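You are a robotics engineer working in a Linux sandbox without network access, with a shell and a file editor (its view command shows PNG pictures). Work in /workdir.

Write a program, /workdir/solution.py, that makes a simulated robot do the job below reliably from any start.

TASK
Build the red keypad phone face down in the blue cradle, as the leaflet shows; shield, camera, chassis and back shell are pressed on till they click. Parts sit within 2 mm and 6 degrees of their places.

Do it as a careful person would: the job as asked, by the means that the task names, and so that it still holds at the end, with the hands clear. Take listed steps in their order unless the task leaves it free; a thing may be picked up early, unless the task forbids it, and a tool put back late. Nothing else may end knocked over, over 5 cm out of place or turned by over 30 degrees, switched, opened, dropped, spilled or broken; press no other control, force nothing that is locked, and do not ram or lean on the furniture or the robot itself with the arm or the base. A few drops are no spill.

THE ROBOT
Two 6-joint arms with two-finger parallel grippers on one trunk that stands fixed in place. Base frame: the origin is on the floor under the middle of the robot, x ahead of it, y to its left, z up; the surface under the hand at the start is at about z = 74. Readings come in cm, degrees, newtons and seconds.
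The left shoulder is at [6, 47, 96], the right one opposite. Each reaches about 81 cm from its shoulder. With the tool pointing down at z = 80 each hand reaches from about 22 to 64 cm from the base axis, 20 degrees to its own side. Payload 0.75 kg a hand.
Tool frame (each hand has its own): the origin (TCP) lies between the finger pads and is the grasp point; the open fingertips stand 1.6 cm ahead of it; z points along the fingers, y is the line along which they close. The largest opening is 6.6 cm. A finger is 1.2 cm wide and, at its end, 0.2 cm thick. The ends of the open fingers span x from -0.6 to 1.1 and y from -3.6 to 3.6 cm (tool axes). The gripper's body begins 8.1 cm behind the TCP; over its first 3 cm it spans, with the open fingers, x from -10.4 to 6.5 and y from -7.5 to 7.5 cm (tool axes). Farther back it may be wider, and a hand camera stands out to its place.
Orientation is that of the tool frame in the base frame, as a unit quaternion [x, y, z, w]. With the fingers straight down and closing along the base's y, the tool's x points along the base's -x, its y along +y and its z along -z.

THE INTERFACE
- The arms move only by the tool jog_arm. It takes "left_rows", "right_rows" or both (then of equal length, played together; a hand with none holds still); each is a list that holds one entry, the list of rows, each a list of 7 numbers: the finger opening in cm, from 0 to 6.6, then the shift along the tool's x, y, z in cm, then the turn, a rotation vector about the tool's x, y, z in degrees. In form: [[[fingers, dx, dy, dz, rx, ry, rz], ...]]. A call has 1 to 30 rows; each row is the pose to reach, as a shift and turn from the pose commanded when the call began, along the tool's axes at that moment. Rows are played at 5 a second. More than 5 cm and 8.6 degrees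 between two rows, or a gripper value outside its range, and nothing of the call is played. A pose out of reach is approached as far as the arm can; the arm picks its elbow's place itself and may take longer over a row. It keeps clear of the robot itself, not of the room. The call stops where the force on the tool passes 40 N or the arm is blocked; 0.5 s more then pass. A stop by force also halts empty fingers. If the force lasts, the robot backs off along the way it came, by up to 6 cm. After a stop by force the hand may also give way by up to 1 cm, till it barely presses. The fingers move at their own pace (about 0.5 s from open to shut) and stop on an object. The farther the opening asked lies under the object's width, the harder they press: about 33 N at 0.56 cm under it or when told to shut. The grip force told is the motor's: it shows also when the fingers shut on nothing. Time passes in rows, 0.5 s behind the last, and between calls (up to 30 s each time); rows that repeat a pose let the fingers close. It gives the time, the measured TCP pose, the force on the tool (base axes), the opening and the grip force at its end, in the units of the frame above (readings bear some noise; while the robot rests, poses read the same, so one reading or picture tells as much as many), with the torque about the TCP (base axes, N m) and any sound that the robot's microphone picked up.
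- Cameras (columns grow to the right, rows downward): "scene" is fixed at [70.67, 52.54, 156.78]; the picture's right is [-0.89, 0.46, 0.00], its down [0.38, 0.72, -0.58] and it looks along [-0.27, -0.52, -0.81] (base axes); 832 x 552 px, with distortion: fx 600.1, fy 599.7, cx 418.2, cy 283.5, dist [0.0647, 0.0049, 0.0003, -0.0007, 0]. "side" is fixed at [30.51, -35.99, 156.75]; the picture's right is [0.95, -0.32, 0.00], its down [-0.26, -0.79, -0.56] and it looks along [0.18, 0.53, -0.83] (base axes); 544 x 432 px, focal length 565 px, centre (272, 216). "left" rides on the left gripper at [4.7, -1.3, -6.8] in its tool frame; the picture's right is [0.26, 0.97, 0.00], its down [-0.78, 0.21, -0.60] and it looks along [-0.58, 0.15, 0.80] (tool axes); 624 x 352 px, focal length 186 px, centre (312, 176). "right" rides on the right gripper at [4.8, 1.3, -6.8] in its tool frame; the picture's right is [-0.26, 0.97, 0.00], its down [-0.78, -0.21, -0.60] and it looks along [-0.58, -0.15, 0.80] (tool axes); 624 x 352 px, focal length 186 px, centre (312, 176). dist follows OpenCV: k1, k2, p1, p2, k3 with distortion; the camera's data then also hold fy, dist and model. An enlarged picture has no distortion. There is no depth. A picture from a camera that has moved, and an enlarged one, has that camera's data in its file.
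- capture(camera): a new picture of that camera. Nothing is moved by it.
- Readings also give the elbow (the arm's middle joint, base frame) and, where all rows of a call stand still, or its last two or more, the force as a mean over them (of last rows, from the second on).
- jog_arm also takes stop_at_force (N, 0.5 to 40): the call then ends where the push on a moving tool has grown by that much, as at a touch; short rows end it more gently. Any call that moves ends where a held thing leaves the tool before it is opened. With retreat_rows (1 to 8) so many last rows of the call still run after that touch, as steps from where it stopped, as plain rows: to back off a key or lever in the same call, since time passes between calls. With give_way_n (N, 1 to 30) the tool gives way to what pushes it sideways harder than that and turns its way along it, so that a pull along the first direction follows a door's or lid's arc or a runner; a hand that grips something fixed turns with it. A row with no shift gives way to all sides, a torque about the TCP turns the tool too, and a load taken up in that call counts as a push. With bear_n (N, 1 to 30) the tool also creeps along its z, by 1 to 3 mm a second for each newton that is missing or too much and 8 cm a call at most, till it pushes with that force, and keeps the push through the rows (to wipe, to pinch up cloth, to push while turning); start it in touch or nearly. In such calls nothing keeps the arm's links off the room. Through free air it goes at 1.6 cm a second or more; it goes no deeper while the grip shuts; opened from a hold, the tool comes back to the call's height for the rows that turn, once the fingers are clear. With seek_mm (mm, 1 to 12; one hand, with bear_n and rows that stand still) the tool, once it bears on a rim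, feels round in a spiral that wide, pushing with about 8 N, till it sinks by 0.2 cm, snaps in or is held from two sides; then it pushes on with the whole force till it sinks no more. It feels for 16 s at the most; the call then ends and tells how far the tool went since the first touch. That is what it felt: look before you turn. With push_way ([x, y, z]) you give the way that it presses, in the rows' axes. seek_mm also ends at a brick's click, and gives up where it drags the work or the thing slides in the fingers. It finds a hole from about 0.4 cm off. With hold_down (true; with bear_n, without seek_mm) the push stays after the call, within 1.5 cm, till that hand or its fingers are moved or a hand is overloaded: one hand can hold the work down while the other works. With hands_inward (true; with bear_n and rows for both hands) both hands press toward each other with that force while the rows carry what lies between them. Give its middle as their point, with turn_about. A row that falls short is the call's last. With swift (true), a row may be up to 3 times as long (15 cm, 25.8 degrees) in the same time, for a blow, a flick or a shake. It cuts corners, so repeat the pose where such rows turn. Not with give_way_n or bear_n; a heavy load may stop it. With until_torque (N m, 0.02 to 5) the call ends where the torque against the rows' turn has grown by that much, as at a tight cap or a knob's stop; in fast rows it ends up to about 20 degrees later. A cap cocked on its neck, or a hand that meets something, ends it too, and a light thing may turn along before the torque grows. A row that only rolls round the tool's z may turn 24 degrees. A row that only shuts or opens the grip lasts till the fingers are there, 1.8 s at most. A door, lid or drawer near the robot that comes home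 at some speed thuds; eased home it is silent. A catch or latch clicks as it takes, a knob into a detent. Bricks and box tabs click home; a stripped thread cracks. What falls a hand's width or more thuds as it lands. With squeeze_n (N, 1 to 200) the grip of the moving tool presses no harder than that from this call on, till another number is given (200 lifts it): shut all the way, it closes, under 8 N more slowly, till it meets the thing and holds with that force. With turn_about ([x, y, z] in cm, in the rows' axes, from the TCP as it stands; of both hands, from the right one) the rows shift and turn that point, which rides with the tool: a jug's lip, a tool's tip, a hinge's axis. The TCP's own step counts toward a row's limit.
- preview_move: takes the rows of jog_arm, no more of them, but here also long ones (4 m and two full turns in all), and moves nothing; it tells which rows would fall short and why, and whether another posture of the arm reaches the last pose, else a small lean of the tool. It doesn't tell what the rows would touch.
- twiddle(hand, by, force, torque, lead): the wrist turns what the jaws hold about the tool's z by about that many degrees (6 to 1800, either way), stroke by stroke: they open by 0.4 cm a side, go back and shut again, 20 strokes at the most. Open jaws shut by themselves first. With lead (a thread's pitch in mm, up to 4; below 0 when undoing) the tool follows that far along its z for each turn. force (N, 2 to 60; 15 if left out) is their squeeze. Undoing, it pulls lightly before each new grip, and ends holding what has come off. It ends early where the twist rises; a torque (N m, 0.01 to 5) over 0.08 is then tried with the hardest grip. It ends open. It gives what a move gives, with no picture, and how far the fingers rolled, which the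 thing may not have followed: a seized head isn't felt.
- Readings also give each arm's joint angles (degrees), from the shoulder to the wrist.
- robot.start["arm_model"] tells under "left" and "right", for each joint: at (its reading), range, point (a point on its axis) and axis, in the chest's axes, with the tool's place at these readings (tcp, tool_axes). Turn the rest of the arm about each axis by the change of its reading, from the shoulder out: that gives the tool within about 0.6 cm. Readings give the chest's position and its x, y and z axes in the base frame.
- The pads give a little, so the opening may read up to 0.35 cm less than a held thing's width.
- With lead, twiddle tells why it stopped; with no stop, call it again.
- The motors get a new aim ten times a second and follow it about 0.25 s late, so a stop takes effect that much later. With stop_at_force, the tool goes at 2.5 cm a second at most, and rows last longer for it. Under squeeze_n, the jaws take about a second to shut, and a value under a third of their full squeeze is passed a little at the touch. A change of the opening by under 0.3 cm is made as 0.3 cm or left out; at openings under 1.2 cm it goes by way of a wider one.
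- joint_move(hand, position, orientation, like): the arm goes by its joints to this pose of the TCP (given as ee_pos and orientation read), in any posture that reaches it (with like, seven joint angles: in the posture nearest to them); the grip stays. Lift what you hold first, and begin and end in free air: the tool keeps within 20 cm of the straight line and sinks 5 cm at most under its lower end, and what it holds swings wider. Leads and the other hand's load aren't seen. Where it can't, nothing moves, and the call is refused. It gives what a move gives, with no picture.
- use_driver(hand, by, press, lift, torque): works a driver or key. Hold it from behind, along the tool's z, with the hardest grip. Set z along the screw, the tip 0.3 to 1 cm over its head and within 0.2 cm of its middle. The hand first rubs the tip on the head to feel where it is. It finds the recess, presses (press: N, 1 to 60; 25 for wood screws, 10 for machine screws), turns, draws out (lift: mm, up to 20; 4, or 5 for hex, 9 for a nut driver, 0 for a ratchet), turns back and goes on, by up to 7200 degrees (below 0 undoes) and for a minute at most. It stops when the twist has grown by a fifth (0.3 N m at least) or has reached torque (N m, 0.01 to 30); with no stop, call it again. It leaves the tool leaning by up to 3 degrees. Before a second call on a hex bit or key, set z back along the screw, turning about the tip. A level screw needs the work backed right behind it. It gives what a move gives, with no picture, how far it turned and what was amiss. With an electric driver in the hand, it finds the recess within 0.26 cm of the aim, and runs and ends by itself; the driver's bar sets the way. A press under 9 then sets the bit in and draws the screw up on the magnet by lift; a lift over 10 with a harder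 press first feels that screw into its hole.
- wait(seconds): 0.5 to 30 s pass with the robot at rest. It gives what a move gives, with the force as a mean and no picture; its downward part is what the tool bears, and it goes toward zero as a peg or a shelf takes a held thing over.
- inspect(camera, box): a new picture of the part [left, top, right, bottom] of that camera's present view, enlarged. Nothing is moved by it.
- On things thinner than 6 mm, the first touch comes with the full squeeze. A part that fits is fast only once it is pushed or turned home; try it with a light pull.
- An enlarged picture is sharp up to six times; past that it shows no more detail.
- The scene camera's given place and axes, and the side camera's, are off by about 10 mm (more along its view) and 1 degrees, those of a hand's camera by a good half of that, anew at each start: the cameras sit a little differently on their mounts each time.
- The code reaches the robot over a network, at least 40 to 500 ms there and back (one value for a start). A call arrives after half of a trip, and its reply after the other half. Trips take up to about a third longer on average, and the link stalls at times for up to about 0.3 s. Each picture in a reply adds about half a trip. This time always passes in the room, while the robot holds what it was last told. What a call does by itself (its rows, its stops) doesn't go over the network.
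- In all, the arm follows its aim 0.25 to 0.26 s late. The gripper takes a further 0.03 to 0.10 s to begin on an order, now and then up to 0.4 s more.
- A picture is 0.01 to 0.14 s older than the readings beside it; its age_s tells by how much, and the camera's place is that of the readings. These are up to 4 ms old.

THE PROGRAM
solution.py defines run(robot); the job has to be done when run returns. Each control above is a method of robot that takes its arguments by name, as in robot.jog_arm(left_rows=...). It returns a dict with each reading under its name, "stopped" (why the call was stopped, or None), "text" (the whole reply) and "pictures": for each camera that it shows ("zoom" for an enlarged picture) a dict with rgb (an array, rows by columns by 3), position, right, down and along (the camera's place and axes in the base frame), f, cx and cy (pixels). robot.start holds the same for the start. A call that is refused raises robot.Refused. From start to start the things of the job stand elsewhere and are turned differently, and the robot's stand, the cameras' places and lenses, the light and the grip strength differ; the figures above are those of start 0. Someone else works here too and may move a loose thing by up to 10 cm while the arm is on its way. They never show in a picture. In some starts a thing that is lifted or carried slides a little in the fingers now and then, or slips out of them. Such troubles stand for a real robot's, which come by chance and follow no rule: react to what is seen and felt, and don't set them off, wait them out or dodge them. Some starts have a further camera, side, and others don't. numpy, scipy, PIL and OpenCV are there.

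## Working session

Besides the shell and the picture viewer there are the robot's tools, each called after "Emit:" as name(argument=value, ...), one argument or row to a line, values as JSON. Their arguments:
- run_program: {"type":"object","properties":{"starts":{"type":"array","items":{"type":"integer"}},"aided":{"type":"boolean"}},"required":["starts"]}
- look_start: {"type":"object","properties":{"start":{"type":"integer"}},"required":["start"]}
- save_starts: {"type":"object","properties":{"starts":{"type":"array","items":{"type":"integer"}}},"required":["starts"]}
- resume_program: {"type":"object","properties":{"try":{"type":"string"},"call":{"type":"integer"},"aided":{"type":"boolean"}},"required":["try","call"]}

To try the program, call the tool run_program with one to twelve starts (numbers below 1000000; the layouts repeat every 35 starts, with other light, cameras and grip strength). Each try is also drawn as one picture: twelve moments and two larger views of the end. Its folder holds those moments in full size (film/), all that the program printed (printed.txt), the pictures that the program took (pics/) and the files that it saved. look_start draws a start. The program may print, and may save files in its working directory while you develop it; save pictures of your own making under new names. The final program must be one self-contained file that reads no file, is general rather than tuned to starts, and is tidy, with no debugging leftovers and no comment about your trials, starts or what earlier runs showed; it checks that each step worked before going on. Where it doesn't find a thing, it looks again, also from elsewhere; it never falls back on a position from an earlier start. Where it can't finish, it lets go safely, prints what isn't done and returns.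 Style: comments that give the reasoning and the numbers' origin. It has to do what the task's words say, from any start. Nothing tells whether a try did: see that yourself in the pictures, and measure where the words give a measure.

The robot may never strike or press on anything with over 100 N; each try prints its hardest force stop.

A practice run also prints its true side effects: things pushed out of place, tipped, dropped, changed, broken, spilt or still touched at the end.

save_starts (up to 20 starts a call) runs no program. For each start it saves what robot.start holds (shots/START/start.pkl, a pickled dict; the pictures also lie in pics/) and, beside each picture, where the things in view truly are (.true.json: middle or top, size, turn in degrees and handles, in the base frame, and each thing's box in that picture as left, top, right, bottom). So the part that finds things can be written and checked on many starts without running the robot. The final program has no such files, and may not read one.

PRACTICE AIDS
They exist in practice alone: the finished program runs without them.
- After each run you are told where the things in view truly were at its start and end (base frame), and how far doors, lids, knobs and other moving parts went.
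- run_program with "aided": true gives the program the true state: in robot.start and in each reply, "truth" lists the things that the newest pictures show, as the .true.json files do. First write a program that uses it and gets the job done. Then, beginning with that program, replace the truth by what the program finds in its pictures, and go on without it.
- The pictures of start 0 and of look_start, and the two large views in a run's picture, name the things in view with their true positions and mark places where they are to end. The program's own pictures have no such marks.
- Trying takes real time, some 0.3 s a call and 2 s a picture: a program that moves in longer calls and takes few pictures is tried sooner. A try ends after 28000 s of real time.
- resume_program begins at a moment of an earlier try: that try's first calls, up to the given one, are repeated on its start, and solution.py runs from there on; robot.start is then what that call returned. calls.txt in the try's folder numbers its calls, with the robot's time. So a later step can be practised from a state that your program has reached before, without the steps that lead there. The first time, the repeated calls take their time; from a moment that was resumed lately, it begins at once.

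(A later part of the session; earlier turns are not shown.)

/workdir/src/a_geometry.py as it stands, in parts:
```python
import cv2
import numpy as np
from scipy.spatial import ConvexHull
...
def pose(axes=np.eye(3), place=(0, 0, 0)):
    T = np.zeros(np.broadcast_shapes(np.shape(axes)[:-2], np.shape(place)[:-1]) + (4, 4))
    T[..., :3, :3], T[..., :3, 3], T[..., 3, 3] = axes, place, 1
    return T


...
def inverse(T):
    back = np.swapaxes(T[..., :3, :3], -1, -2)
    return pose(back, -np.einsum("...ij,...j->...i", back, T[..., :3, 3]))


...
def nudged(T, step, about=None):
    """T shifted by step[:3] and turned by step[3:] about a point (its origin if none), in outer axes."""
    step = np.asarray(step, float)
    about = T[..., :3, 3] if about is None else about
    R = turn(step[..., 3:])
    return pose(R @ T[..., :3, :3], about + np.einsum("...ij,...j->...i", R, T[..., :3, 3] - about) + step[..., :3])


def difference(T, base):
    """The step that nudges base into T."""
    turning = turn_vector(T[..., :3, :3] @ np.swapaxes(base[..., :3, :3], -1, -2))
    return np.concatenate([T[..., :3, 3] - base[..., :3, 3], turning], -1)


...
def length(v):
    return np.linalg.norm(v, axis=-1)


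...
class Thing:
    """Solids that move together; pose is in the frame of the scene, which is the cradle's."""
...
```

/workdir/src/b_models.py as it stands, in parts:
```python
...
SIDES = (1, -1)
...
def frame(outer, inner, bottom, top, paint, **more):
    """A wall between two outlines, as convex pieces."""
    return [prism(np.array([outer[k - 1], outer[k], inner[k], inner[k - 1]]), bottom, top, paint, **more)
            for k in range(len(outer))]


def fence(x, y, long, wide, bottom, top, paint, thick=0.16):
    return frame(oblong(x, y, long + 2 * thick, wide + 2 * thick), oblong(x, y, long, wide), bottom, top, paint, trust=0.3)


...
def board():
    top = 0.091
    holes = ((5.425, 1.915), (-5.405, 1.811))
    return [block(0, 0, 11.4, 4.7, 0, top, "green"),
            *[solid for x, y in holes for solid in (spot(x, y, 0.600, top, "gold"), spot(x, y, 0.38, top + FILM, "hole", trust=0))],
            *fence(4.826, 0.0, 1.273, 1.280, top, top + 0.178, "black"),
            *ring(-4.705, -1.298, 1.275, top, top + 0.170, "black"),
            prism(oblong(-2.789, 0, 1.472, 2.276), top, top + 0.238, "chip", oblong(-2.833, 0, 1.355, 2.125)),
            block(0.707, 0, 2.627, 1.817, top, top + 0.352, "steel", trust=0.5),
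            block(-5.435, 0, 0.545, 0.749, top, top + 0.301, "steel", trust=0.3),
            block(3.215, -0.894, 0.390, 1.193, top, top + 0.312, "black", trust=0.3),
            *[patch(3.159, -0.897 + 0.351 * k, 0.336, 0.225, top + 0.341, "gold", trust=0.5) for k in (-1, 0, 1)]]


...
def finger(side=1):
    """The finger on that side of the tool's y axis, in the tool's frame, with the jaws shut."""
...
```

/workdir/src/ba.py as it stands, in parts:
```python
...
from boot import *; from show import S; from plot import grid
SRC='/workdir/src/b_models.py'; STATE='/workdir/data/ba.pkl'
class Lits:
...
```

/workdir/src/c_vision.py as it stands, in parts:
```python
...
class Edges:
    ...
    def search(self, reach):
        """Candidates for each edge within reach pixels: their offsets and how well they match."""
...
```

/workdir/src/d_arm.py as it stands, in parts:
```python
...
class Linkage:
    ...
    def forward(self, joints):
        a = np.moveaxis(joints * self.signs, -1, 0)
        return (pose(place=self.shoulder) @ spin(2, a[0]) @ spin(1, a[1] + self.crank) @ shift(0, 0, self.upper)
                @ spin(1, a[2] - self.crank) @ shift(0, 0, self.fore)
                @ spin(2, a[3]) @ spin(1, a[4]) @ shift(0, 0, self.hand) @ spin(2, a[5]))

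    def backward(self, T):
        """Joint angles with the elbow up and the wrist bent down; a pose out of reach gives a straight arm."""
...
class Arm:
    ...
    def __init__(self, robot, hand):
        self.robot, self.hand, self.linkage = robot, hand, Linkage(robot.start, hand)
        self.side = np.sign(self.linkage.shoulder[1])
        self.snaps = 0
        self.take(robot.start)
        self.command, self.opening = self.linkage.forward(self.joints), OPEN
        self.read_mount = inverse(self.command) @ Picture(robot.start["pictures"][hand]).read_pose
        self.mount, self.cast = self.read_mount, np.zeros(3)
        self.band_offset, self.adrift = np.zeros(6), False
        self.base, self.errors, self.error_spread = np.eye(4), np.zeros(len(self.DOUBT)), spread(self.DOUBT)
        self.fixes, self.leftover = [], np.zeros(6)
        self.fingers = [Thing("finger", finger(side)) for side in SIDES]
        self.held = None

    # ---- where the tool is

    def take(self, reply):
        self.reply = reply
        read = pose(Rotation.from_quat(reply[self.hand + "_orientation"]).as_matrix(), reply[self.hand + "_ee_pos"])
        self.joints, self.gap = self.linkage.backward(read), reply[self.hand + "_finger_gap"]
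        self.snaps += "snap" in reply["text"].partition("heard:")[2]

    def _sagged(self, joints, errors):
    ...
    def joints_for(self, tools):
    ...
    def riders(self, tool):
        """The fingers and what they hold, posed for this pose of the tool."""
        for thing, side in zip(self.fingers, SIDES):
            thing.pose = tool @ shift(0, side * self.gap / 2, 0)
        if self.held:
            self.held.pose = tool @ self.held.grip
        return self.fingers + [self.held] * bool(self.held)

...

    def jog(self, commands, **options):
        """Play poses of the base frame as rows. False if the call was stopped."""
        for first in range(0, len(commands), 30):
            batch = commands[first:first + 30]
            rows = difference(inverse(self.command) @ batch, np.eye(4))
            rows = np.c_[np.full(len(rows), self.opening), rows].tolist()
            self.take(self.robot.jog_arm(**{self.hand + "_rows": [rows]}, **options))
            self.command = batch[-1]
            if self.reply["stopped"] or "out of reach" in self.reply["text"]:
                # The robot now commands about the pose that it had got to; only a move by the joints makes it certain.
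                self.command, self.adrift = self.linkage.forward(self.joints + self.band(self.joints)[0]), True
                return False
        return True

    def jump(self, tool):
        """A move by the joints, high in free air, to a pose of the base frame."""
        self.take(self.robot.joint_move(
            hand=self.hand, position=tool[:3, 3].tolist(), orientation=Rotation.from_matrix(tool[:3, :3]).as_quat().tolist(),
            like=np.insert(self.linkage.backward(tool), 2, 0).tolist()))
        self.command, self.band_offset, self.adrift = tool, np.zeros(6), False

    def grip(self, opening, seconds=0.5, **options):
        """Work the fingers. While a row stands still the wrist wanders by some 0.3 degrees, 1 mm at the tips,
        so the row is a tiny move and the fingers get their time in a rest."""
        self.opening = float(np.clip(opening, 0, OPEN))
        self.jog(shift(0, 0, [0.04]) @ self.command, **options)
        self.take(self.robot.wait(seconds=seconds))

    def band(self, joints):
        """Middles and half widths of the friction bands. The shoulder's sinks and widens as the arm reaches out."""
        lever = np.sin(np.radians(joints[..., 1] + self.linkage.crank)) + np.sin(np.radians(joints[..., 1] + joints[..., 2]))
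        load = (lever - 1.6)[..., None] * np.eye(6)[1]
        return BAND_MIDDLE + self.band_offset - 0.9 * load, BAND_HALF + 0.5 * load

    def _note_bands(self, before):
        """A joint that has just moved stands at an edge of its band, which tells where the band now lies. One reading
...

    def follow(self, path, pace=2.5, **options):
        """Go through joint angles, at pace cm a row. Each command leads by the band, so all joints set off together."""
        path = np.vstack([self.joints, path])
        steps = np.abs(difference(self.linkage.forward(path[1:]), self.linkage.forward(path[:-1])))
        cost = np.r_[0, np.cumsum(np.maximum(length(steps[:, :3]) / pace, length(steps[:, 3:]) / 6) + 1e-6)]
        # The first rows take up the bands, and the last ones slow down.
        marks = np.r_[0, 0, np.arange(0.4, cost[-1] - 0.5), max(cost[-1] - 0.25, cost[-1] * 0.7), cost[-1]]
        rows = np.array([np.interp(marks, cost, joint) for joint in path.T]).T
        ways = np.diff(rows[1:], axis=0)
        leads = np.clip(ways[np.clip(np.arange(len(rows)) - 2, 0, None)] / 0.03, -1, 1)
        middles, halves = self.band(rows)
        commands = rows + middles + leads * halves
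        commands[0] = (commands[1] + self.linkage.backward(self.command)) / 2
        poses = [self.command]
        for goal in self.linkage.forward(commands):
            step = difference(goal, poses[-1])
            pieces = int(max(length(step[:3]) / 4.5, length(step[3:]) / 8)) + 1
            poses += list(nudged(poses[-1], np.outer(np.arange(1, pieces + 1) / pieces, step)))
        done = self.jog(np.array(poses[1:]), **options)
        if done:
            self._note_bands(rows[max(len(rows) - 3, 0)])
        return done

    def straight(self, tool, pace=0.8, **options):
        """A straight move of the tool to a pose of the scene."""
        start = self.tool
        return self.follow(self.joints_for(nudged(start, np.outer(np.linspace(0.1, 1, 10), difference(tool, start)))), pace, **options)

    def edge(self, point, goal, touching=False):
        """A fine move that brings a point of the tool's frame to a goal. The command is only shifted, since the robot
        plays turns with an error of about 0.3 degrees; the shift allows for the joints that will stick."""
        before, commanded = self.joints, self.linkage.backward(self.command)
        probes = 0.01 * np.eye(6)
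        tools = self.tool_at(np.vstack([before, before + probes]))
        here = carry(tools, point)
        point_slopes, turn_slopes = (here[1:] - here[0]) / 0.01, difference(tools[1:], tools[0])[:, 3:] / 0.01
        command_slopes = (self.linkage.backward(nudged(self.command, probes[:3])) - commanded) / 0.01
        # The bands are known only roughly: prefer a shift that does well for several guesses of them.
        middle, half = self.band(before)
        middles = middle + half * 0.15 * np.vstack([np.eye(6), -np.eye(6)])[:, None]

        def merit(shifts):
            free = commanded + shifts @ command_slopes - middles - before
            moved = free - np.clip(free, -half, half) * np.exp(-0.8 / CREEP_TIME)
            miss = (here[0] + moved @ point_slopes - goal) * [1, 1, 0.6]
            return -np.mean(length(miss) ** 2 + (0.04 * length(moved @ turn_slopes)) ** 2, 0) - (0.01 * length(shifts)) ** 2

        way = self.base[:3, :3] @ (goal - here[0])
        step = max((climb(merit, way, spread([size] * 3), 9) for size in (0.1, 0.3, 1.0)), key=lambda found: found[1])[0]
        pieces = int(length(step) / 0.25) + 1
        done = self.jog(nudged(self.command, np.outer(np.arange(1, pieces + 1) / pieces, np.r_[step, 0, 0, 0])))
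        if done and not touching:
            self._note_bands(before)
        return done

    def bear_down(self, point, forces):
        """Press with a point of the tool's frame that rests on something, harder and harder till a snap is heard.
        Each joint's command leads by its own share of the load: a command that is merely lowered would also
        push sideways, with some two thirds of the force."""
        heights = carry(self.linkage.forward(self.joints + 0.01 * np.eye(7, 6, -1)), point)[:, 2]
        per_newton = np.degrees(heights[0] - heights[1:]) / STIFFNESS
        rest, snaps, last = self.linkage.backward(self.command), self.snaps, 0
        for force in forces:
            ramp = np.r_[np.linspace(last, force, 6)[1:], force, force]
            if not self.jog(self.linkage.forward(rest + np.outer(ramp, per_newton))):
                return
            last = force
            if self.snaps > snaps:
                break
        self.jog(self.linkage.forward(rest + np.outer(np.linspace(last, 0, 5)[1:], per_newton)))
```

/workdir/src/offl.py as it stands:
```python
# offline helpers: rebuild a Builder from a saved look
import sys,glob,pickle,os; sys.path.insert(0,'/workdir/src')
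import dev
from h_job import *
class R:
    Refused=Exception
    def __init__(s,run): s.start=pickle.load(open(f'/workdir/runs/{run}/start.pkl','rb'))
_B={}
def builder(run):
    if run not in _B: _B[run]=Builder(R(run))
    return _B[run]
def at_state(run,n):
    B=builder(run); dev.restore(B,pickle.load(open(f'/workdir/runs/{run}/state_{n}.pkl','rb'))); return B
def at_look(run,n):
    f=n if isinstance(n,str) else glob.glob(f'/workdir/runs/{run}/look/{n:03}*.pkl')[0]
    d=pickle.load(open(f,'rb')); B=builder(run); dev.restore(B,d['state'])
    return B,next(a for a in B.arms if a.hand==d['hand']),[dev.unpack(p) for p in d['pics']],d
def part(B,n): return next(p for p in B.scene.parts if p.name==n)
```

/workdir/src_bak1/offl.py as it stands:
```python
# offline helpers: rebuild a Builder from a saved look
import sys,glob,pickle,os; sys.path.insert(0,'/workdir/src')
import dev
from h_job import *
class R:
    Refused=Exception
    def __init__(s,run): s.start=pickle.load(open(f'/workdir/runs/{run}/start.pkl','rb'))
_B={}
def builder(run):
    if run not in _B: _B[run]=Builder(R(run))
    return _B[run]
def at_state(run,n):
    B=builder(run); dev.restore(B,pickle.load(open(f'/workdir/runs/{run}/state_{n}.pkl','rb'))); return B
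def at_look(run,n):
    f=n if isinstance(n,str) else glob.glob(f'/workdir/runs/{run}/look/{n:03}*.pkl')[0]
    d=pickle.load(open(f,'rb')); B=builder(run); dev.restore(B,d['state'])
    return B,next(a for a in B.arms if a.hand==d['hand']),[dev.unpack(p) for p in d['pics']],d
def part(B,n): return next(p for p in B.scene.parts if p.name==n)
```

```bash
cd /workdir && grep -a -E "out of reach" runs/02[4-9]*/log.txt | cut -c1-240 | head -30
```

```text
runs/026_start2/log.txt:[842 1116]   TEXT left hand out of reach, approached as far as the arm can: row 25 (row 25: the arm would meet the robot's body; short by 0.3 cm and 1.0 degrees)
runs/028_start11/log.txt:[267 407]   TEXT left hand out of reach, approached as far as the arm can: row 11 (row 11: joint 2 at its end (1 is at the shoulder); short by 0.7 cm and 1.0 degrees)
runs/028_start11/log.txt:[269 414]   TEXT left hand out of reach, approached as far as the arm can: row 11 (row 11: joint 2 at its end (1 is at the shoulder); short by 0.9 cm and 1.0 degrees)
runs/028_start11/log.txt:[271 420]   TEXT left hand out of reach, approached as far as the arm can: row 9 (row 9: joint 2 at its end (1 is at the shoulder); short by 0.3 cm and 1.0 degrees)
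runs/028_start11/log.txt:[276 427]   TEXT left hand out of reach, approached as far as the arm can: row 1 (row 1: joint 2 at its end (1 is at the shoulder); short by 0.4 cm and 0.0 degrees)
runs/028_start11/log.txt:[277 428]   TEXT left hand out of reach, approached as far as the arm can: row 2 (row 2: joint 2 at its end (1 is at the shoulder); short by 0.4 cm and 0.0 degrees)
runs/028_start11/log.txt:[278 429]   TEXT left hand out of reach, approached as far as the arm can: row 2 (row 2: joint 2 at its end (1 is at the shoulder); short by 0.4 cm and 0.0 degrees)
runs/028_start11/log.txt:[279 431]   TEXT left hand out of reach, approached as far as the arm can: row 2 (row 2: joint 2 at its end (1 is at the shoulder); short by 0.4 cm and 0.0 degrees)
runs/028_start11/log.txt:[280 432]   TEXT left hand out of reach, approached as far as the arm can: row 2 (row 2: joint 2 at its end (1 is at the shoulder); short by 0.5 cm and 0.0 degrees)
runs/028_start11/log.txt:[281 433]   TEXT left hand out of reach, approached as far as the arm can: row 2 (row 2: joint 2 at its end (1 is at the shoulder); short by 0.4 cm and 0.0 degrees)
runs/028_start11/log.txt:[282 434]   TEXT left hand out of reach, approached as far as the arm can: row 2 (row 2: joint 2 at its end (1 is at the shoulder); short by 0.4 cm and 0.0 degrees)
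runs/028_start11/log.txt:[283 436]   TEXT left hand out of reach, approached as far as the arm can: row 2 (row 2: joint 2 at its end (1 is at the shoulder); short by 0.4 cm and 0.0 degrees)
runs/028_start11/log.txt:[284 437]   TEXT left hand out of reach, approached as far as the arm can: row 2 (row 2: joint 2 at its end (1 is at the shoulder); short by 0.4 cm and 0.0 degrees)
runs/028_start11/log.txt:[285 438]   TEXT left hand out of reach, approached as far as the arm can: row 2 (row 2: joint 2 at its end (1 is at the shoulder); short by 0.4 cm and 0.0 degrees)
runs/028_start11/log.txt:[286 440]   TEXT left hand out of reach, approached as far as the arm can: row 2 (row 2: joint 2 at its end (1 is at the shoulder); short by 0.4 cm and 0.0 degrees)
runs/028_start11/log.txt:[287 441]   TEXT left hand out of reach, approached as far as the arm can: row 2 (row 2: joint 2 at its end (1 is at the shoulder); short by 0.4 cm and 0.0 degrees)
runs/028_start11/log.txt:[288 442]   TEXT left hand out of reach, approached as far as the arm can: row 2 (row 2: joint 2 at its end (1 is at the shoulder); short by 0.4 cm and 0.0 degrees)
runs/028_start11/log.txt:[289 443]   TEXT left hand out of reach, approached as far as the arm can: row 2 (row 2: joint 2 at its end (1 is at the shoulder); short by 0.4 cm and 0.0 degrees)
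runs/028_start11/log.txt:[290 445]   TEXT left hand out of reach, approached as far as the arm can: row 2 (row 2: joint 2 at its end (1 is at the shoulder); short by 0.5 cm and 0.0 degrees)
runs/028_start11/log.txt:[291 446]   TEXT left hand out of reach, approached as far as the arm can: row 2 (row 2: joint 2 at its end (1 is at the shoulder); short by 0.4 cm and 0.0 degrees)
runs/028_start11/log.txt:[292 447]   TEXT left hand out of reach, approached as far as the arm can: row 2 (row 2: joint 2 at its end (1 is at the shoulder); short by 0.4 cm and 0.0 degrees)
runs/028_start11/log.txt:[293 448]   TEXT left hand out of reach, approached as far as the arm can: row 2 (row 2: joint 2 at its end (1 is at the shoulder); short by 0.4 cm and 0.0 degrees)
runs/028_start11/log.txt:[294 450]   TEXT left hand out of reach, approached as far as the arm can: row 6 (row 6: the arm would meet the robot's body; short by 1.1 cm and 0.0 degrees)
runs/028_start11/log.txt:[295 452]  TEXT left hand out of reach, approached as far as the arm can: row 1 (row 1: the arm would meet the robot's body; short by 2.4 cm and 2.0 degrees)
runs/028_start11/log.txt:[296 453]  TEXT left hand out of reach, approached as far as the arm can: row 1 (row 1: the arm would meet the robot's body; short by 0.7 cm and 5.0 degrees)
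```

```bash
cd /workdir && (timeout 550 ./py src/simplan.py big 1 50 > /tmp/big.txt 2>&1 &) ; timeout 550 ./py src/simplan.py plain 1 120; sleep 5; cat /tmp/big.txt
```

```text
{1: 94, 2: 26} 60s
{1: 47, 2: 3} 29s
```

```bash
cd /workdir && cat > /tmp/heldshare.py <<'EOF'
import re,glob,sys,collections,numpy as np
D=collections.defaultdict(list)
for f in glob.glob('/workdir/runs/'+sys.argv[1]+'/log.txt'):
    cur=None; last=None
    for l in open(f,errors='ignore'):
        if '=====' in l: cur=l.split()[-1]
        if 'fit#' in l and ' grip ' in l:
            m=re.search(cur[:5]+r'(\d\.\d\d)',l); D[cur].append(float(m.group(1)) if m else -1)
for k,v in D.items(): v=np.array(v); print(k,len(v),'missing',(v<0).sum(),np.sort(v[v>=0])[:6],np.median(v))
EOF
python3 /tmp/heldshare.py '026*'; grep -a "put done" runs/026*/log.txt | grep -a "True True" | sed -E 's/.*start([0-9]+).log.txt:/\1/' | awk '{$1="";print}' | cut -c1-120 | head -50
```

```text
housing 25 missing 0 [0.61 0.62 0.62 0.63 0.64 0.64] 0.66
display 27 missing 0 [0.67 0.69 0.7  0.71 0.71 0.71] 0.74
keypad 42 missing 0 [0.1  0.1  0.8  0.81 0.81 0.81] 0.83
earpiece 30 missing 0 [0.69 0.71 0.72 0.73 0.73 0.74] 0.76
microphone 54 missing 0 [0.58 0.63 0.64 0.65 0.67 0.68] 0.74
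board 29 missing 0 [0.15 0.15 0.69 0.7  0.7  0.7 ] 0.76
shield 26 missing 0 [0.33 0.69 0.7  0.71 0.73 0.73] 0.77
camera 26 missing 0 [0.6  0.62 0.65 0.66 0.66 0.67] 0.71
buzzer 16 missing 0 [0.71 0.72 0.73 0.73 0.73 0.74] 0.745
chassis 16 missing 0 [0.83 0.83 0.83 0.83 0.83 0.84] 0.84
loudspeaker 16 missing 0 [0.65 0.71 0.73 0.74 0.74 0.75] 0.755
lamp 17 missing 0 [0.51 0.51 0.65 0.65 0.7  0.7 ] 0.73
battery 28 missing 0 [0.76 0.76 0.76 0.77 0.77 0.77] 0.81
shell 15 missing 0 [0.76 0.78 0.78 0.8  0.82 0.82] 0.82
 145] put done True True (-0.02 0.02 1.41 h-0.1 t0.1) off [-0.02 0.02 0.01 -0.03 -0.1 -0.12]
 234] put done True True (2.04 0.06 1.56 h-0.0 t0.4) off [ 0.04 0.02 -0. -0.35 0.05 0.03]
 344] put done True True (-2.77 -0.04 1.44 h-0.5 t1.8) off [ 0.09 -0.02 -0. -0.03 -1.82 -0.46]
 395] put done True True (5.33 0.03 1.57 h1.0 t0.1) off [-0.03 -0.01 -0.08 5. -0.08 0.87]
 456] put done True True (-5.57 0.00 1.58 h1.3 t0.1) off [-0.01 -0.03 -0.05 -0.11 9.02 1.17]
 561] put done True True (0.08 0.02 2.04 h0.2 t0.2) off [ 0.03 -0.02 -0. 0.19 0.07 0.24]
 667] put done True True (-2.71 0.06 2.14 h-0.1 t0.1) off [ 0.01 0.06 0. -0.07 -0.02 -0.64]
 832] put done True True (4.97 0.01 2.14 h-0.6 t0.5) off [ 0.06 -0.1 -0.01 -0.19 0.13 -1.05]
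 915] put done True True (-4.65 -1.20 2.12 h59.6 t0.3) off [ 0. 0.02 0.01 -0.06 0.07 0. ]
 975] put done True True (0.01 -0.03 1.80 h-0.3 t0.1) off [-0.05 -0.05 0.02 -0.19 -0.39 -0.04]
 1050] put done True True (-4.36 0.05 2.70 h-119.1 t0.1) off [-0.02 0.01 0.01 -0.01 -0.06 0. ]
 1100] put done True True (4.71 1.61 2.68 h-42.1 t0.1) off [ 0.02 0.03 0. -0.01 0.01 0. ]
 1272] put done True True (0.37 -0.04 2.69 h0.1 t0.5) off [-0.04 -0.02 0. -0.01 -0.45 -0.08]
 1333] put done True True (0.05 0.05 2.70 h0.2 t0.5) off [0.04 0.08 0.02 0.22 0.08 0.05]
 162] put done True True (0.03 -0.03 1.41 h-0.1 t0.0) off [ 0.03 -0.03 0.01 -0.01 -0.03 -0.1 ]
 224] put done True True (2.03 -0.04 1.56 h-0.0 t0.4) off [-0.02 -0.02 -0. -0.3 0.06 0.02]
 270] put done True True (-2.87 0.04 1.44 h0.2 t0.3) off [ 0. 0.03 -0.01 -0.05 0.2 0.24]
 322] put done True True (5.35 0.03 1.56 h-0.2 t0.1) off [-0. 0. -0.08 5.02 -0.15 -0.16]
 386] put done True True (-5.56 -0.10 1.58 h0.9 t0.2) off [ 0. -0.13 -0.03 -0.07 5.01 0.82]
 464] put done True True (0.00 0.04 2.04 h-0.2 t0.4) off [-0.04 0. -0. 0.14 0.32 -0.1 ]
 553] put done True True (-2.77 0.05 2.13 h-0.2 t0.1) off [ 0. -0.02 0. -0.07 -0.05 -0. ]
 628] put done True True (4.91 0.14 2.49 h-0.5 t7.2) off [ 0.09 0.1 0.31 6.15 -2.05 -0.21]
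 700] put done True True (-4.77 -1.20 2.10 h-59.6 t0.3) off [-0.03 0. -0.01 -0.07 -0.01 -0. ]
 762] put done True True (0.00 0.01 1.81 h-0.3 t0.1) off [-0.02 -0.03 0.02 -0.16 -0.2 -0.21]
 848] put done True True (-4.29 0.07 2.70 h158.8 t0.2) off [ 0. -0. 0. -0.01 0.21 -0. ]
 895] put done True True (4.73 1.60 2.69 h78.0 t0.2) off [-0. 0.01 0. 0.05 0.04 -0. ]
 1015] put done True True (0.39 -0.03 2.70 h-0.5 t0.2) off [-0.04 0.01 0. -0.09 -0.19 -0.3 ]
 1082] put done True True (-0.02 -0.03 2.70 h-0.0 t0.2) off [-0.04 0.01 0.01 0.15 0.04 0.19]
 158] put done True True (0.03 0.00 1.41 h0.0 t0.1) off [0.03 0. 0.01 0.04 0.04 0.03]
 203] put done True True (2.02 0.01 1.57 h-0.1 t0.1) off [-0.02 0.02 -0. -0.15 -0.09 -0.22]
 282] put done True True (-2.88 -0.02 1.44 h-0.1 t0.3) off [-0.01 0.02 -0.01 -0.2 0.27 -0.04]
 369] put done True True (5.38 -0.01 1.58 h-0.1 t0.1) off [ 0.02 -0.02 -0.01 0.02 -0.18 -0.3 ]
 409] put done True True (-5.56 0.02 1.61 h0.2 t0.2) off [ 0. 0.05 -0.03 -0.04 5.01 -0.09]
 443] put done True True (0.03 0.03 2.06 h0.4 t0.4) off [ 0.01 0.03 -0. 0.07 0.16 0.05]
 524] put done True True (-2.76 -0.05 2.15 h1.5 t0.3) off [-0.03 -0.03 0. -0.05 -0.07 1.01]
 666] put done True True (4.76 -0.01 2.14 h0.2 t0.1) off [-0. 0.06 -0.06 -5.21 0.1 0.72]
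 736] put done True True (-4.78 -1.39 2.13 h-101.0 t0.1) off [-0.01 -0.03 0.01 -0.06 0.07 0. ]
 783] put done True True (0.02 -0.04 1.81 h-0.2 t0.3) off [ 0.02 -0.01 0.02 -0.19 -0.29 -0.27]
 855] put done True True (-4.27 0.01 2.71 h-100.9 t0.5) off [ 0.02 -0.01 0.01 0.26 0.04 0. ]
 923] put done True True (4.76 1.62 2.69 h-121.6 t0.1) off [ 0.04 0. 0. 0.08 -0.12 -0. ]
 176] put done True True (-0.03 0.03 1.41 h-0.0 t0.0) off [-0.03 0.03 0.01 0. -0.01 -0.03]
 234] put done True True (2.01 0.06 1.56 h0.2 t0.3) off [ 0.03 0.02 -0. -0.19 0.05 0.07]
 321] put done True True (-2.97 0.00 1.45 h-0.1 t0.6) off [-0. 0.03 0. -0.25 0.5 -0.04]
 383] put done True True (5.32 0.00 1.59 h0.5 t0.2) off [ 0.09 -0.03 -0.01 0.03 -0.04 0.08]
 587] put done True True (-5.67 -0.05 1.58 h4.9 t0.3) off [-0.04 -0.01 -0.03 -0.17 5. 4.5 ]
 133] put done True True (0.04 -0.01 1.41 h-0.2 t0.1) off [ 0.04 -0.01 0.01 0.04 0.04 -0.23]
 169] put done True True (2.05 0.01 1.58 h-0.5 t0.3) off [ 0.03 0.02 -0. 0.08 0.33 -0.34]
 200] put done True True (-2.91 0.01 1.46 h-0.0 t0.3) off [-0.01 0.01 -0.01 -0.19 0.25 0.11]
 302] put done True True (5.33 0.02 1.58 h0.7 t0.4) off [ 0.04 -0.01 -0.04 -0.04 5.16 0.35]
 465] put done True True (-5.55 0.03 1.60 h-2.5 t0.2) off [ 0.02 0.06 -0.05 5.06 -0.18 -2.66]
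```

```bash
cd /workdir && cp -r src src_bak2 && python3 - <<'EOF'
import re
def sub(path, old, new, count=1):
    s=open(path).read()
    assert s.count(old)>=1, (path, old)
    assert count!=1 or s.count(old)==1, (path, old, s.count(old))
    open(path,'w').write(s.replace(old,new))

# ---- arm
p='src/d_arm.py'
sub(p,'''        self.snaps = 0
        self.take(robot.start)
''','''        self.snaps, self.held = 0, None
        self.read(robot.start)
''')
sub(p,'''        self.fingers = [Thing("finger", finger(side)) for side in SIDES]
        self.held = None
''','''        self.fingers = [Thing("finger", finger(side)) for side in SIDES]
''')
sub(p,'''    def take(self, reply):
        self.reply = reply
        read = pose(Rotation.from_quat(reply[self.hand + "_orientation"]).as_matrix(), reply[self.hand + "_ee_pos"])
        self.joints, self.gap = self.linkage.backward(read), reply[self.hand + "_finger_gap"]
        self.snaps += "snap" in reply["text"].partition("heard:")[2]
''','''    def read(self, reply):
        tool = pose(Rotation.from_quat(reply[self.hand + "_orientation"]).as_matrix(), reply[self.hand + "_ee_pos"])
        self.joints, self.gap = self.linkage.backward(tool), reply[self.hand + "_finger_gap"]
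''')
sub(p,'''    def jog(self, commands, **options):
        """Play poses of the base frame as rows. False if the call was stopped."""
        for first in range(0, len(commands), 30):
            batch = commands[first:first + 30]
            rows = difference(inverse(self.command) @ batch, np.eye(4))
            rows = np.c_[np.full(len(rows), self.opening), rows].tolist()
            self.take(self.robot.jog_arm(**{self.hand + "_rows": [rows]}, **options))
            self.command = batch[-1]
            if self.reply["stopped"] or "out of reach" in self.reply["text"]:
                # The robot now commands about the pose that it had got to; only a move by the joints makes it certain.
                self.command, self.adrift = self.linkage.forward(self.joints + self.band(self.joints)[0]), True
                return False
        return True

    def jump(self, tool):
        """A move by the joints, high in free air, to a pose of the base frame."""
        self.take(self.robot.joint_move(
            hand=self.hand, position=tool[:3, 3].tolist(), orientation=Rotation.from_matrix(tool[:3, :3]).as_quat().tolist(),
            like=np.insert(self.linkage.backward(tool), 2, 0).tolist()))
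        self.command, self.band_offset, self.adrift = tool, np.zeros(6), False
''','''    def release(self):
        """Note that the held part has left the fingers."""
        self.riders(self.tool)
        self.held.grip, self.held.known, self.held = None, False, None

    def heed(self, reply):
        """Take in the reply to a move. Raises Stopped if the robot has cut the move short."""
        self.read(reply)
        self.snaps += "snap" in reply["text"].partition("heard:")[2]
        if reply["stopped"] or "out of reach" in reply["text"]:
            # The robot now commands about the pose that it had got to; only a move by the joints makes it certain.
            self.command, self.adrift = self.linkage.forward(self.joints + self.band(self.joints)[0]), True
        if self.held and (self.gap < 0.25 or "left the tool" in reply["text"]):
            self.release()
            raise Stopped
        if reply["stopped"]:
            raise Stopped

    def jog(self, commands, **options):
        """Play poses of the base frame as rows."""
        for first in range(0, len(commands), 30):
            rows = difference(inverse(self.command) @ commands[first:first + 30], np.eye(4))
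            rows = np.c_[np.full(len(rows), self.opening), rows].tolist()
            self.command = commands[first:first + 30][-1]
            self.heed(self.robot.jog_arm(**{self.hand + "_rows": [rows]}, **options))

    def jump(self, tool):
        """A move by the joints, in free air, to a pose of the base frame."""
        with suppress(self.robot.Refused):
            reply = self.robot.joint_move(hand=self.hand, position=tool[:3, 3].tolist(),
                                          orientation=Rotation.from_matrix(tool[:3, :3]).as_quat().tolist(),
                                          like=np.insert(self.linkage.backward(tool), 2, 0).tolist())
            self.command, self.band_offset, self.adrift = tool, np.zeros(6), False
            self.heed(reply)
''')
sub(p,'''        self.take(self.robot.wait(seconds=seconds))''','''        self.heed(self.robot.wait(seconds=seconds))''')
sub(p,'''        poses = [self.command]
        for goal in self.linkage.forward(commands):
            step = difference(goal, poses[-1])
            pieces = int(max(length(step[:3]) / 4.5, length(step[3:]) / 8)) + 1
            poses += list(nudged(poses[-1], np.outer(np.arange(1, pieces + 1) / pieces, step)))
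        done = self.jog(np.array(poses[1:]), **options)
        if done:
            self._note_bands(rows[max(len(rows) - 3, 0)])
        return done
''','''        self.jog(self.linkage.forward(commands))
        self._note_bands(rows[max(len(rows) - 3, 0)])
''')
sub(p,'''        """Play poses of the base frame as rows."""
        for first in range(0, len(commands), 30):
            rows = difference(inverse(self.command) @ commands[first:first + 30], np.eye(4))
            rows = np.c_[np.full(len(rows), self.opening), rows].tolist()
            self.command = commands[first:first + 30][-1]
            self.heed(self.robot.jog_arm(**{self.hand + "_rows": [rows]}, **options))
''','''        """Play poses of the base frame as rows, with more between them where a step would be too long."""
        while len(commands):
            batch = [self.command]
            while len(commands) and len(batch) <= 30:
                step = difference(commands[0], batch[-1])
                pieces = int(max(length(step[:3]) / 4.5, length(step[3:]) / 8)) + 1
                batch.append(nudged(batch[-1], step / pieces))
                commands = commands[pieces == 1:]
            rows = difference(inverse(self.command) @ np.array(batch[1:]), np.eye(4))
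            self.command = batch[-1]
            self.heed(self.robot.jog_arm(**{self.hand + "_rows": [[[self.opening, *row] for row in rows.tolist()]]}, **options))
''')
sub(p,'commands = commands[pieces == 1:]','commands = commands[1:] if pieces == 1 else commands')
sub(p,'def follow(self, path, pace=2.5, **options):','def follow(self, path, pace):')
sub(p,'''    def straight(self, tool, pace=0.8, **options):''','''    def straight(self, tool, pace=0.8):''')
sub(p,'''        return self.follow(self.joints_for(nudged(start, np.outer(np.linspace(0.1, 1, 10), difference(tool, start)))), pace, **options)''',
'''        self.follow(self.joints_for(nudged(start, np.outer(np.linspace(0.1, 1, 10), difference(tool, start)))), pace)''')
sub(p,'''        done = self.jog(nudged(self.command, np.outer(np.arange(1, pieces + 1) / pieces, np.r_[step, 0, 0, 0])))
        if done and not touching:
            self._note_bands(before)
        return done
''','''        self.jog(nudged(self.command, np.outer(np.arange(1, pieces + 1) / pieces, np.r_[step, 0, 0, 0])))
        if not touching:
            self._note_bands(before)
''')
sub(p,'''            if not self.jog(self.linkage.forward(rest + np.outer(ramp, per_newton))):
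                return
''','''            self.jog(self.linkage.forward(rest + np.outer(ramp, per_newton)))
''')
sub('src/a_geometry.py','import cv2\n','from contextlib import suppress\n\nimport cv2\n')
sub('src/b_models.py','*fence(4.826, 0.0, 1.273, 1.280, top, top + 0.178, "black"),','*fence(4.826, 0.0, 1.273, 1.280, top, top + 0.178, "black", 0.11),')
EOF
grep -n "reply" src/*.py | grep -v dev.py | head -20
```

```text
src/d_arm.py:80:    def read(self, reply):
src/d_arm.py:81:        tool = pose(Rotation.from_quat(reply[self.hand + "_orientation"]).as_matrix(), reply[self.hand + "_ee_pos"])
src/d_arm.py:82:        self.joints, self.gap = self.linkage.backward(tool), reply[self.hand + "_finger_gap"]
src/d_arm.py:182:    def heed(self, reply):
src/d_arm.py:183:        """Take in the reply to a move. Raises Stopped if the robot has cut the move short."""
src/d_arm.py:184:        self.read(reply)
src/d_arm.py:185:        self.snaps += "snap" in reply["text"].partition("heard:")[2]
src/d_arm.py:186:        if reply["stopped"] or "out of reach" in reply["text"]:
src/d_arm.py:189:        if self.held and (self.gap < 0.25 or "left the tool" in reply["text"]):
src/d_arm.py:192:        if reply["stopped"]:
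src/d_arm.py:211:            reply = self.robot.joint_move(hand=self.hand, position=tool[:3, 3].tolist(),
src/d_arm.py:215:            self.heed(reply)
```

```bash
cd /workdir && grep -a -E "PICK|picked" runs/026*/log.txt runs/025*/log.txt | python3 -c "
import sys,re,collections
D=collections.defaultdict(list);w=None
for l in sys.stdin:
    if 'PICK' in l: n=l.split('PICK')[1].split()[0]; w=float(l.rsplit(' w',1)[1])
    else:
        m=re.search(r'picked (\w+) gap ([-\d.]+)',l); D[n].append(f'{m[1][0]}{float(m[2])-w:+.2f}')
for k,v in D.items(): print(k,*v)
"; grep -a -E "grip 0.0 gap" runs/02*/log.txt | awk '{for(i=1;i<=NF;i++) if($i==\"gap\") print $(i+1)}' 2>/dev/null | sort -n | head -5; grep -a -h -E "grip 0.0 gap" runs/02*/log.txt | sed -E 's/.*gap ([-0-9.]+).*/\1/' | sort -n | head -5;  grep -a -h -A6 "left the tool" runs/026*/log.txt | cut -c1-150 | head -24
```

```text
housing T-0.07 T-0.07 T-0.04 T-0.04 T-0.03 T-0.05
display T-0.09 T-0.09 T-0.07 T-0.09 T-0.07 T-0.08 T-0.09
keypad T-0.07 F+1.21 T-0.07 T-0.06 T-0.08 T-0.08 T-0.07 T-0.07 T-0.07 T-0.06 T-0.06 T-0.06 T-0.08
earpiece T-0.08 T-0.06 T-0.07 T-0.07 F+4.80 T-0.07 T-0.10 F-1.80 T-0.10 T-0.07
microphone T-0.07 T-0.08 T-0.07 T-0.08 T-0.08 T-0.08 T-0.06 T-0.09 T-0.05 T-0.05 T-0.05 T-0.09 T-0.08 T-0.07 T-0.08 T-0.08
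board T-0.08 T-0.08 T-0.08 T-0.08 F+1.10 T-0.08 F+1.11 T-0.08 T-0.07 T-0.07
shield T+0.17 T-0.06 F+1.21 T-0.06 F+0.98 T-0.05 T-0.05 T-0.04 T-0.04 T-0.04
camera T-0.07 F+1.11 T-0.09 T-0.08 T-0.07 T-0.07 T-0.07 T-0.07
buzzer T-0.11 T-0.11 T-0.09 T-0.10
chassis T-0.09 T-0.07 T-0.09 T-0.07
loudspeaker T-0.11 T-0.13 T-0.13 T-0.15
lamp T-0.14 T-0.13 F+5.39 T-0.13 F+5.37 T-0.15
battery T-0.07 T-0.09 T-0.09 T-0.07 T-0.07 T-0.06 T-0.07 T-0.07
shell T-0.05 T-0.04 F+1.21 T-0.05 T-0.05
0.0
0.0
0.61
0.81
0.81
[475 635]   STOPPED stopped in row 8 (left hand): the held thing left the tool; the commanded pose is now the measured one
[475 635]   TEXT stopped in row 8 (left hand): the held thing left the tool; the commanded pose is now the measured one
[477 635]   fit#176 l agr0.54 inn [ 0.03 -0.    0.02  0.13  0.14  0.02] housi0.62 displ0.84 keypa0.83 board0.15 grip [-0.03 -0.   -0.01 -0.04 -0.03  0
[477 635]   fit#177 l agr0.54 inn [ 0.03 -0.    0.02  0.13  0.16  0.01] housi0.62 displ0.84 keypa0.83 board0.15 grip [-0.03 -0.   -0.01 -0.04 -0.02  0
[478 643]   straight miss [-0.09 -0.06 -0.64  0.43  0.59 -0.29] band [ 0.06 -1.77  0.22 -0.11 -0.01 -0.14]
[479 644]   straight miss [ 0.08 -0.12  0.95 -0.63 -0.48 -0.29] band [ 0.05 -0.98  0.03 -0.1   0.03  0.06]
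[480 646]   straight miss [ 0.12 -0.34  0.8  -1.17 -0.52 -0.11] band [ 0.05 -0.39  0.03 -0.02  0.31 -0.1 ]
[481 648]   straight miss [-0.02 -0.03 -0.05 -0.1   0.13 -0.05] band [ 0.05 -0.4   0.03 -0.13  0.39 -0.02]
--
[236 257]    STOPPED stopped in row 4 (left hand): the held thing left the tool; the commanded pose is now the measured one
[236 257]    TEXT stopped in row 4 (left hand): the held thing left the tool; the commanded pose is now the measured one
[236 257]   straight miss [ 0.05  0.06 -0.5   0.28 -0.15  0.16] band [ 0.03 -0.05  0.01 -0.02 -0.1  -0.16]
[236 257]  picked False gap 0.0
[236 257]  hunt earpiece
[237 259]   straight miss [-0.03  0.1  -0.31  0.3   0.36  0.15] band [ 0.03 -0.36  0.06 -0.01 -0.13 -0.26]
[240 261]   fit#110 l agr0.77 inn [-0.   -0.01  0.01 -0.25 -0.21  0.05] 
[241 261]    resting earpiece [-7.47  9.02  1.12] 3.39(-7.48 8.95 1.10 h66.4 t0.0) 3.39(-7.48 8.95 1.10 h-113.6 t0.0) 2.93(-7.47 9.00 1.24 h66.9 t16.2
--
[224 264]   STOPPED stopped in row 8 (left hand): the held thing left the tool; the commanded pose is now the measured one
[224 264]   TEXT stopped in row 8 (left hand): the held thing left the tool; the commanded pose is now the measured one
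[226 264]   fit#97 l agr0.47 inn [ 0.02  0.02 -0.01 -0.11  0.09  0.06] displ0.64 keypa0.10 grip [ 0.01 -0.04  0.    0.01 -0.07  0.02]
[226 264]   fit#98 l agr0.47 inn [ 0.02  0.02 -0.01 -0.13  0.12  0.06] displ0.64 keypa0.10 grip [ 0.   -0.04  0.    0.01 -0.07  0.02]
[227 271]   straight miss [-0.14  0.1  -0.5   0.44  0.33  0.02] band [-0.01 -1.7  -0.08  0.08  0.19 -0.15]
[227 271]  put done False False (-2.98 0.15 2.23 h-0.1 t0.7) off [-0.15  0.12  0.8   0.44  0.33  0.02]grep: runs/025*/log.txt: No such file or directory
```

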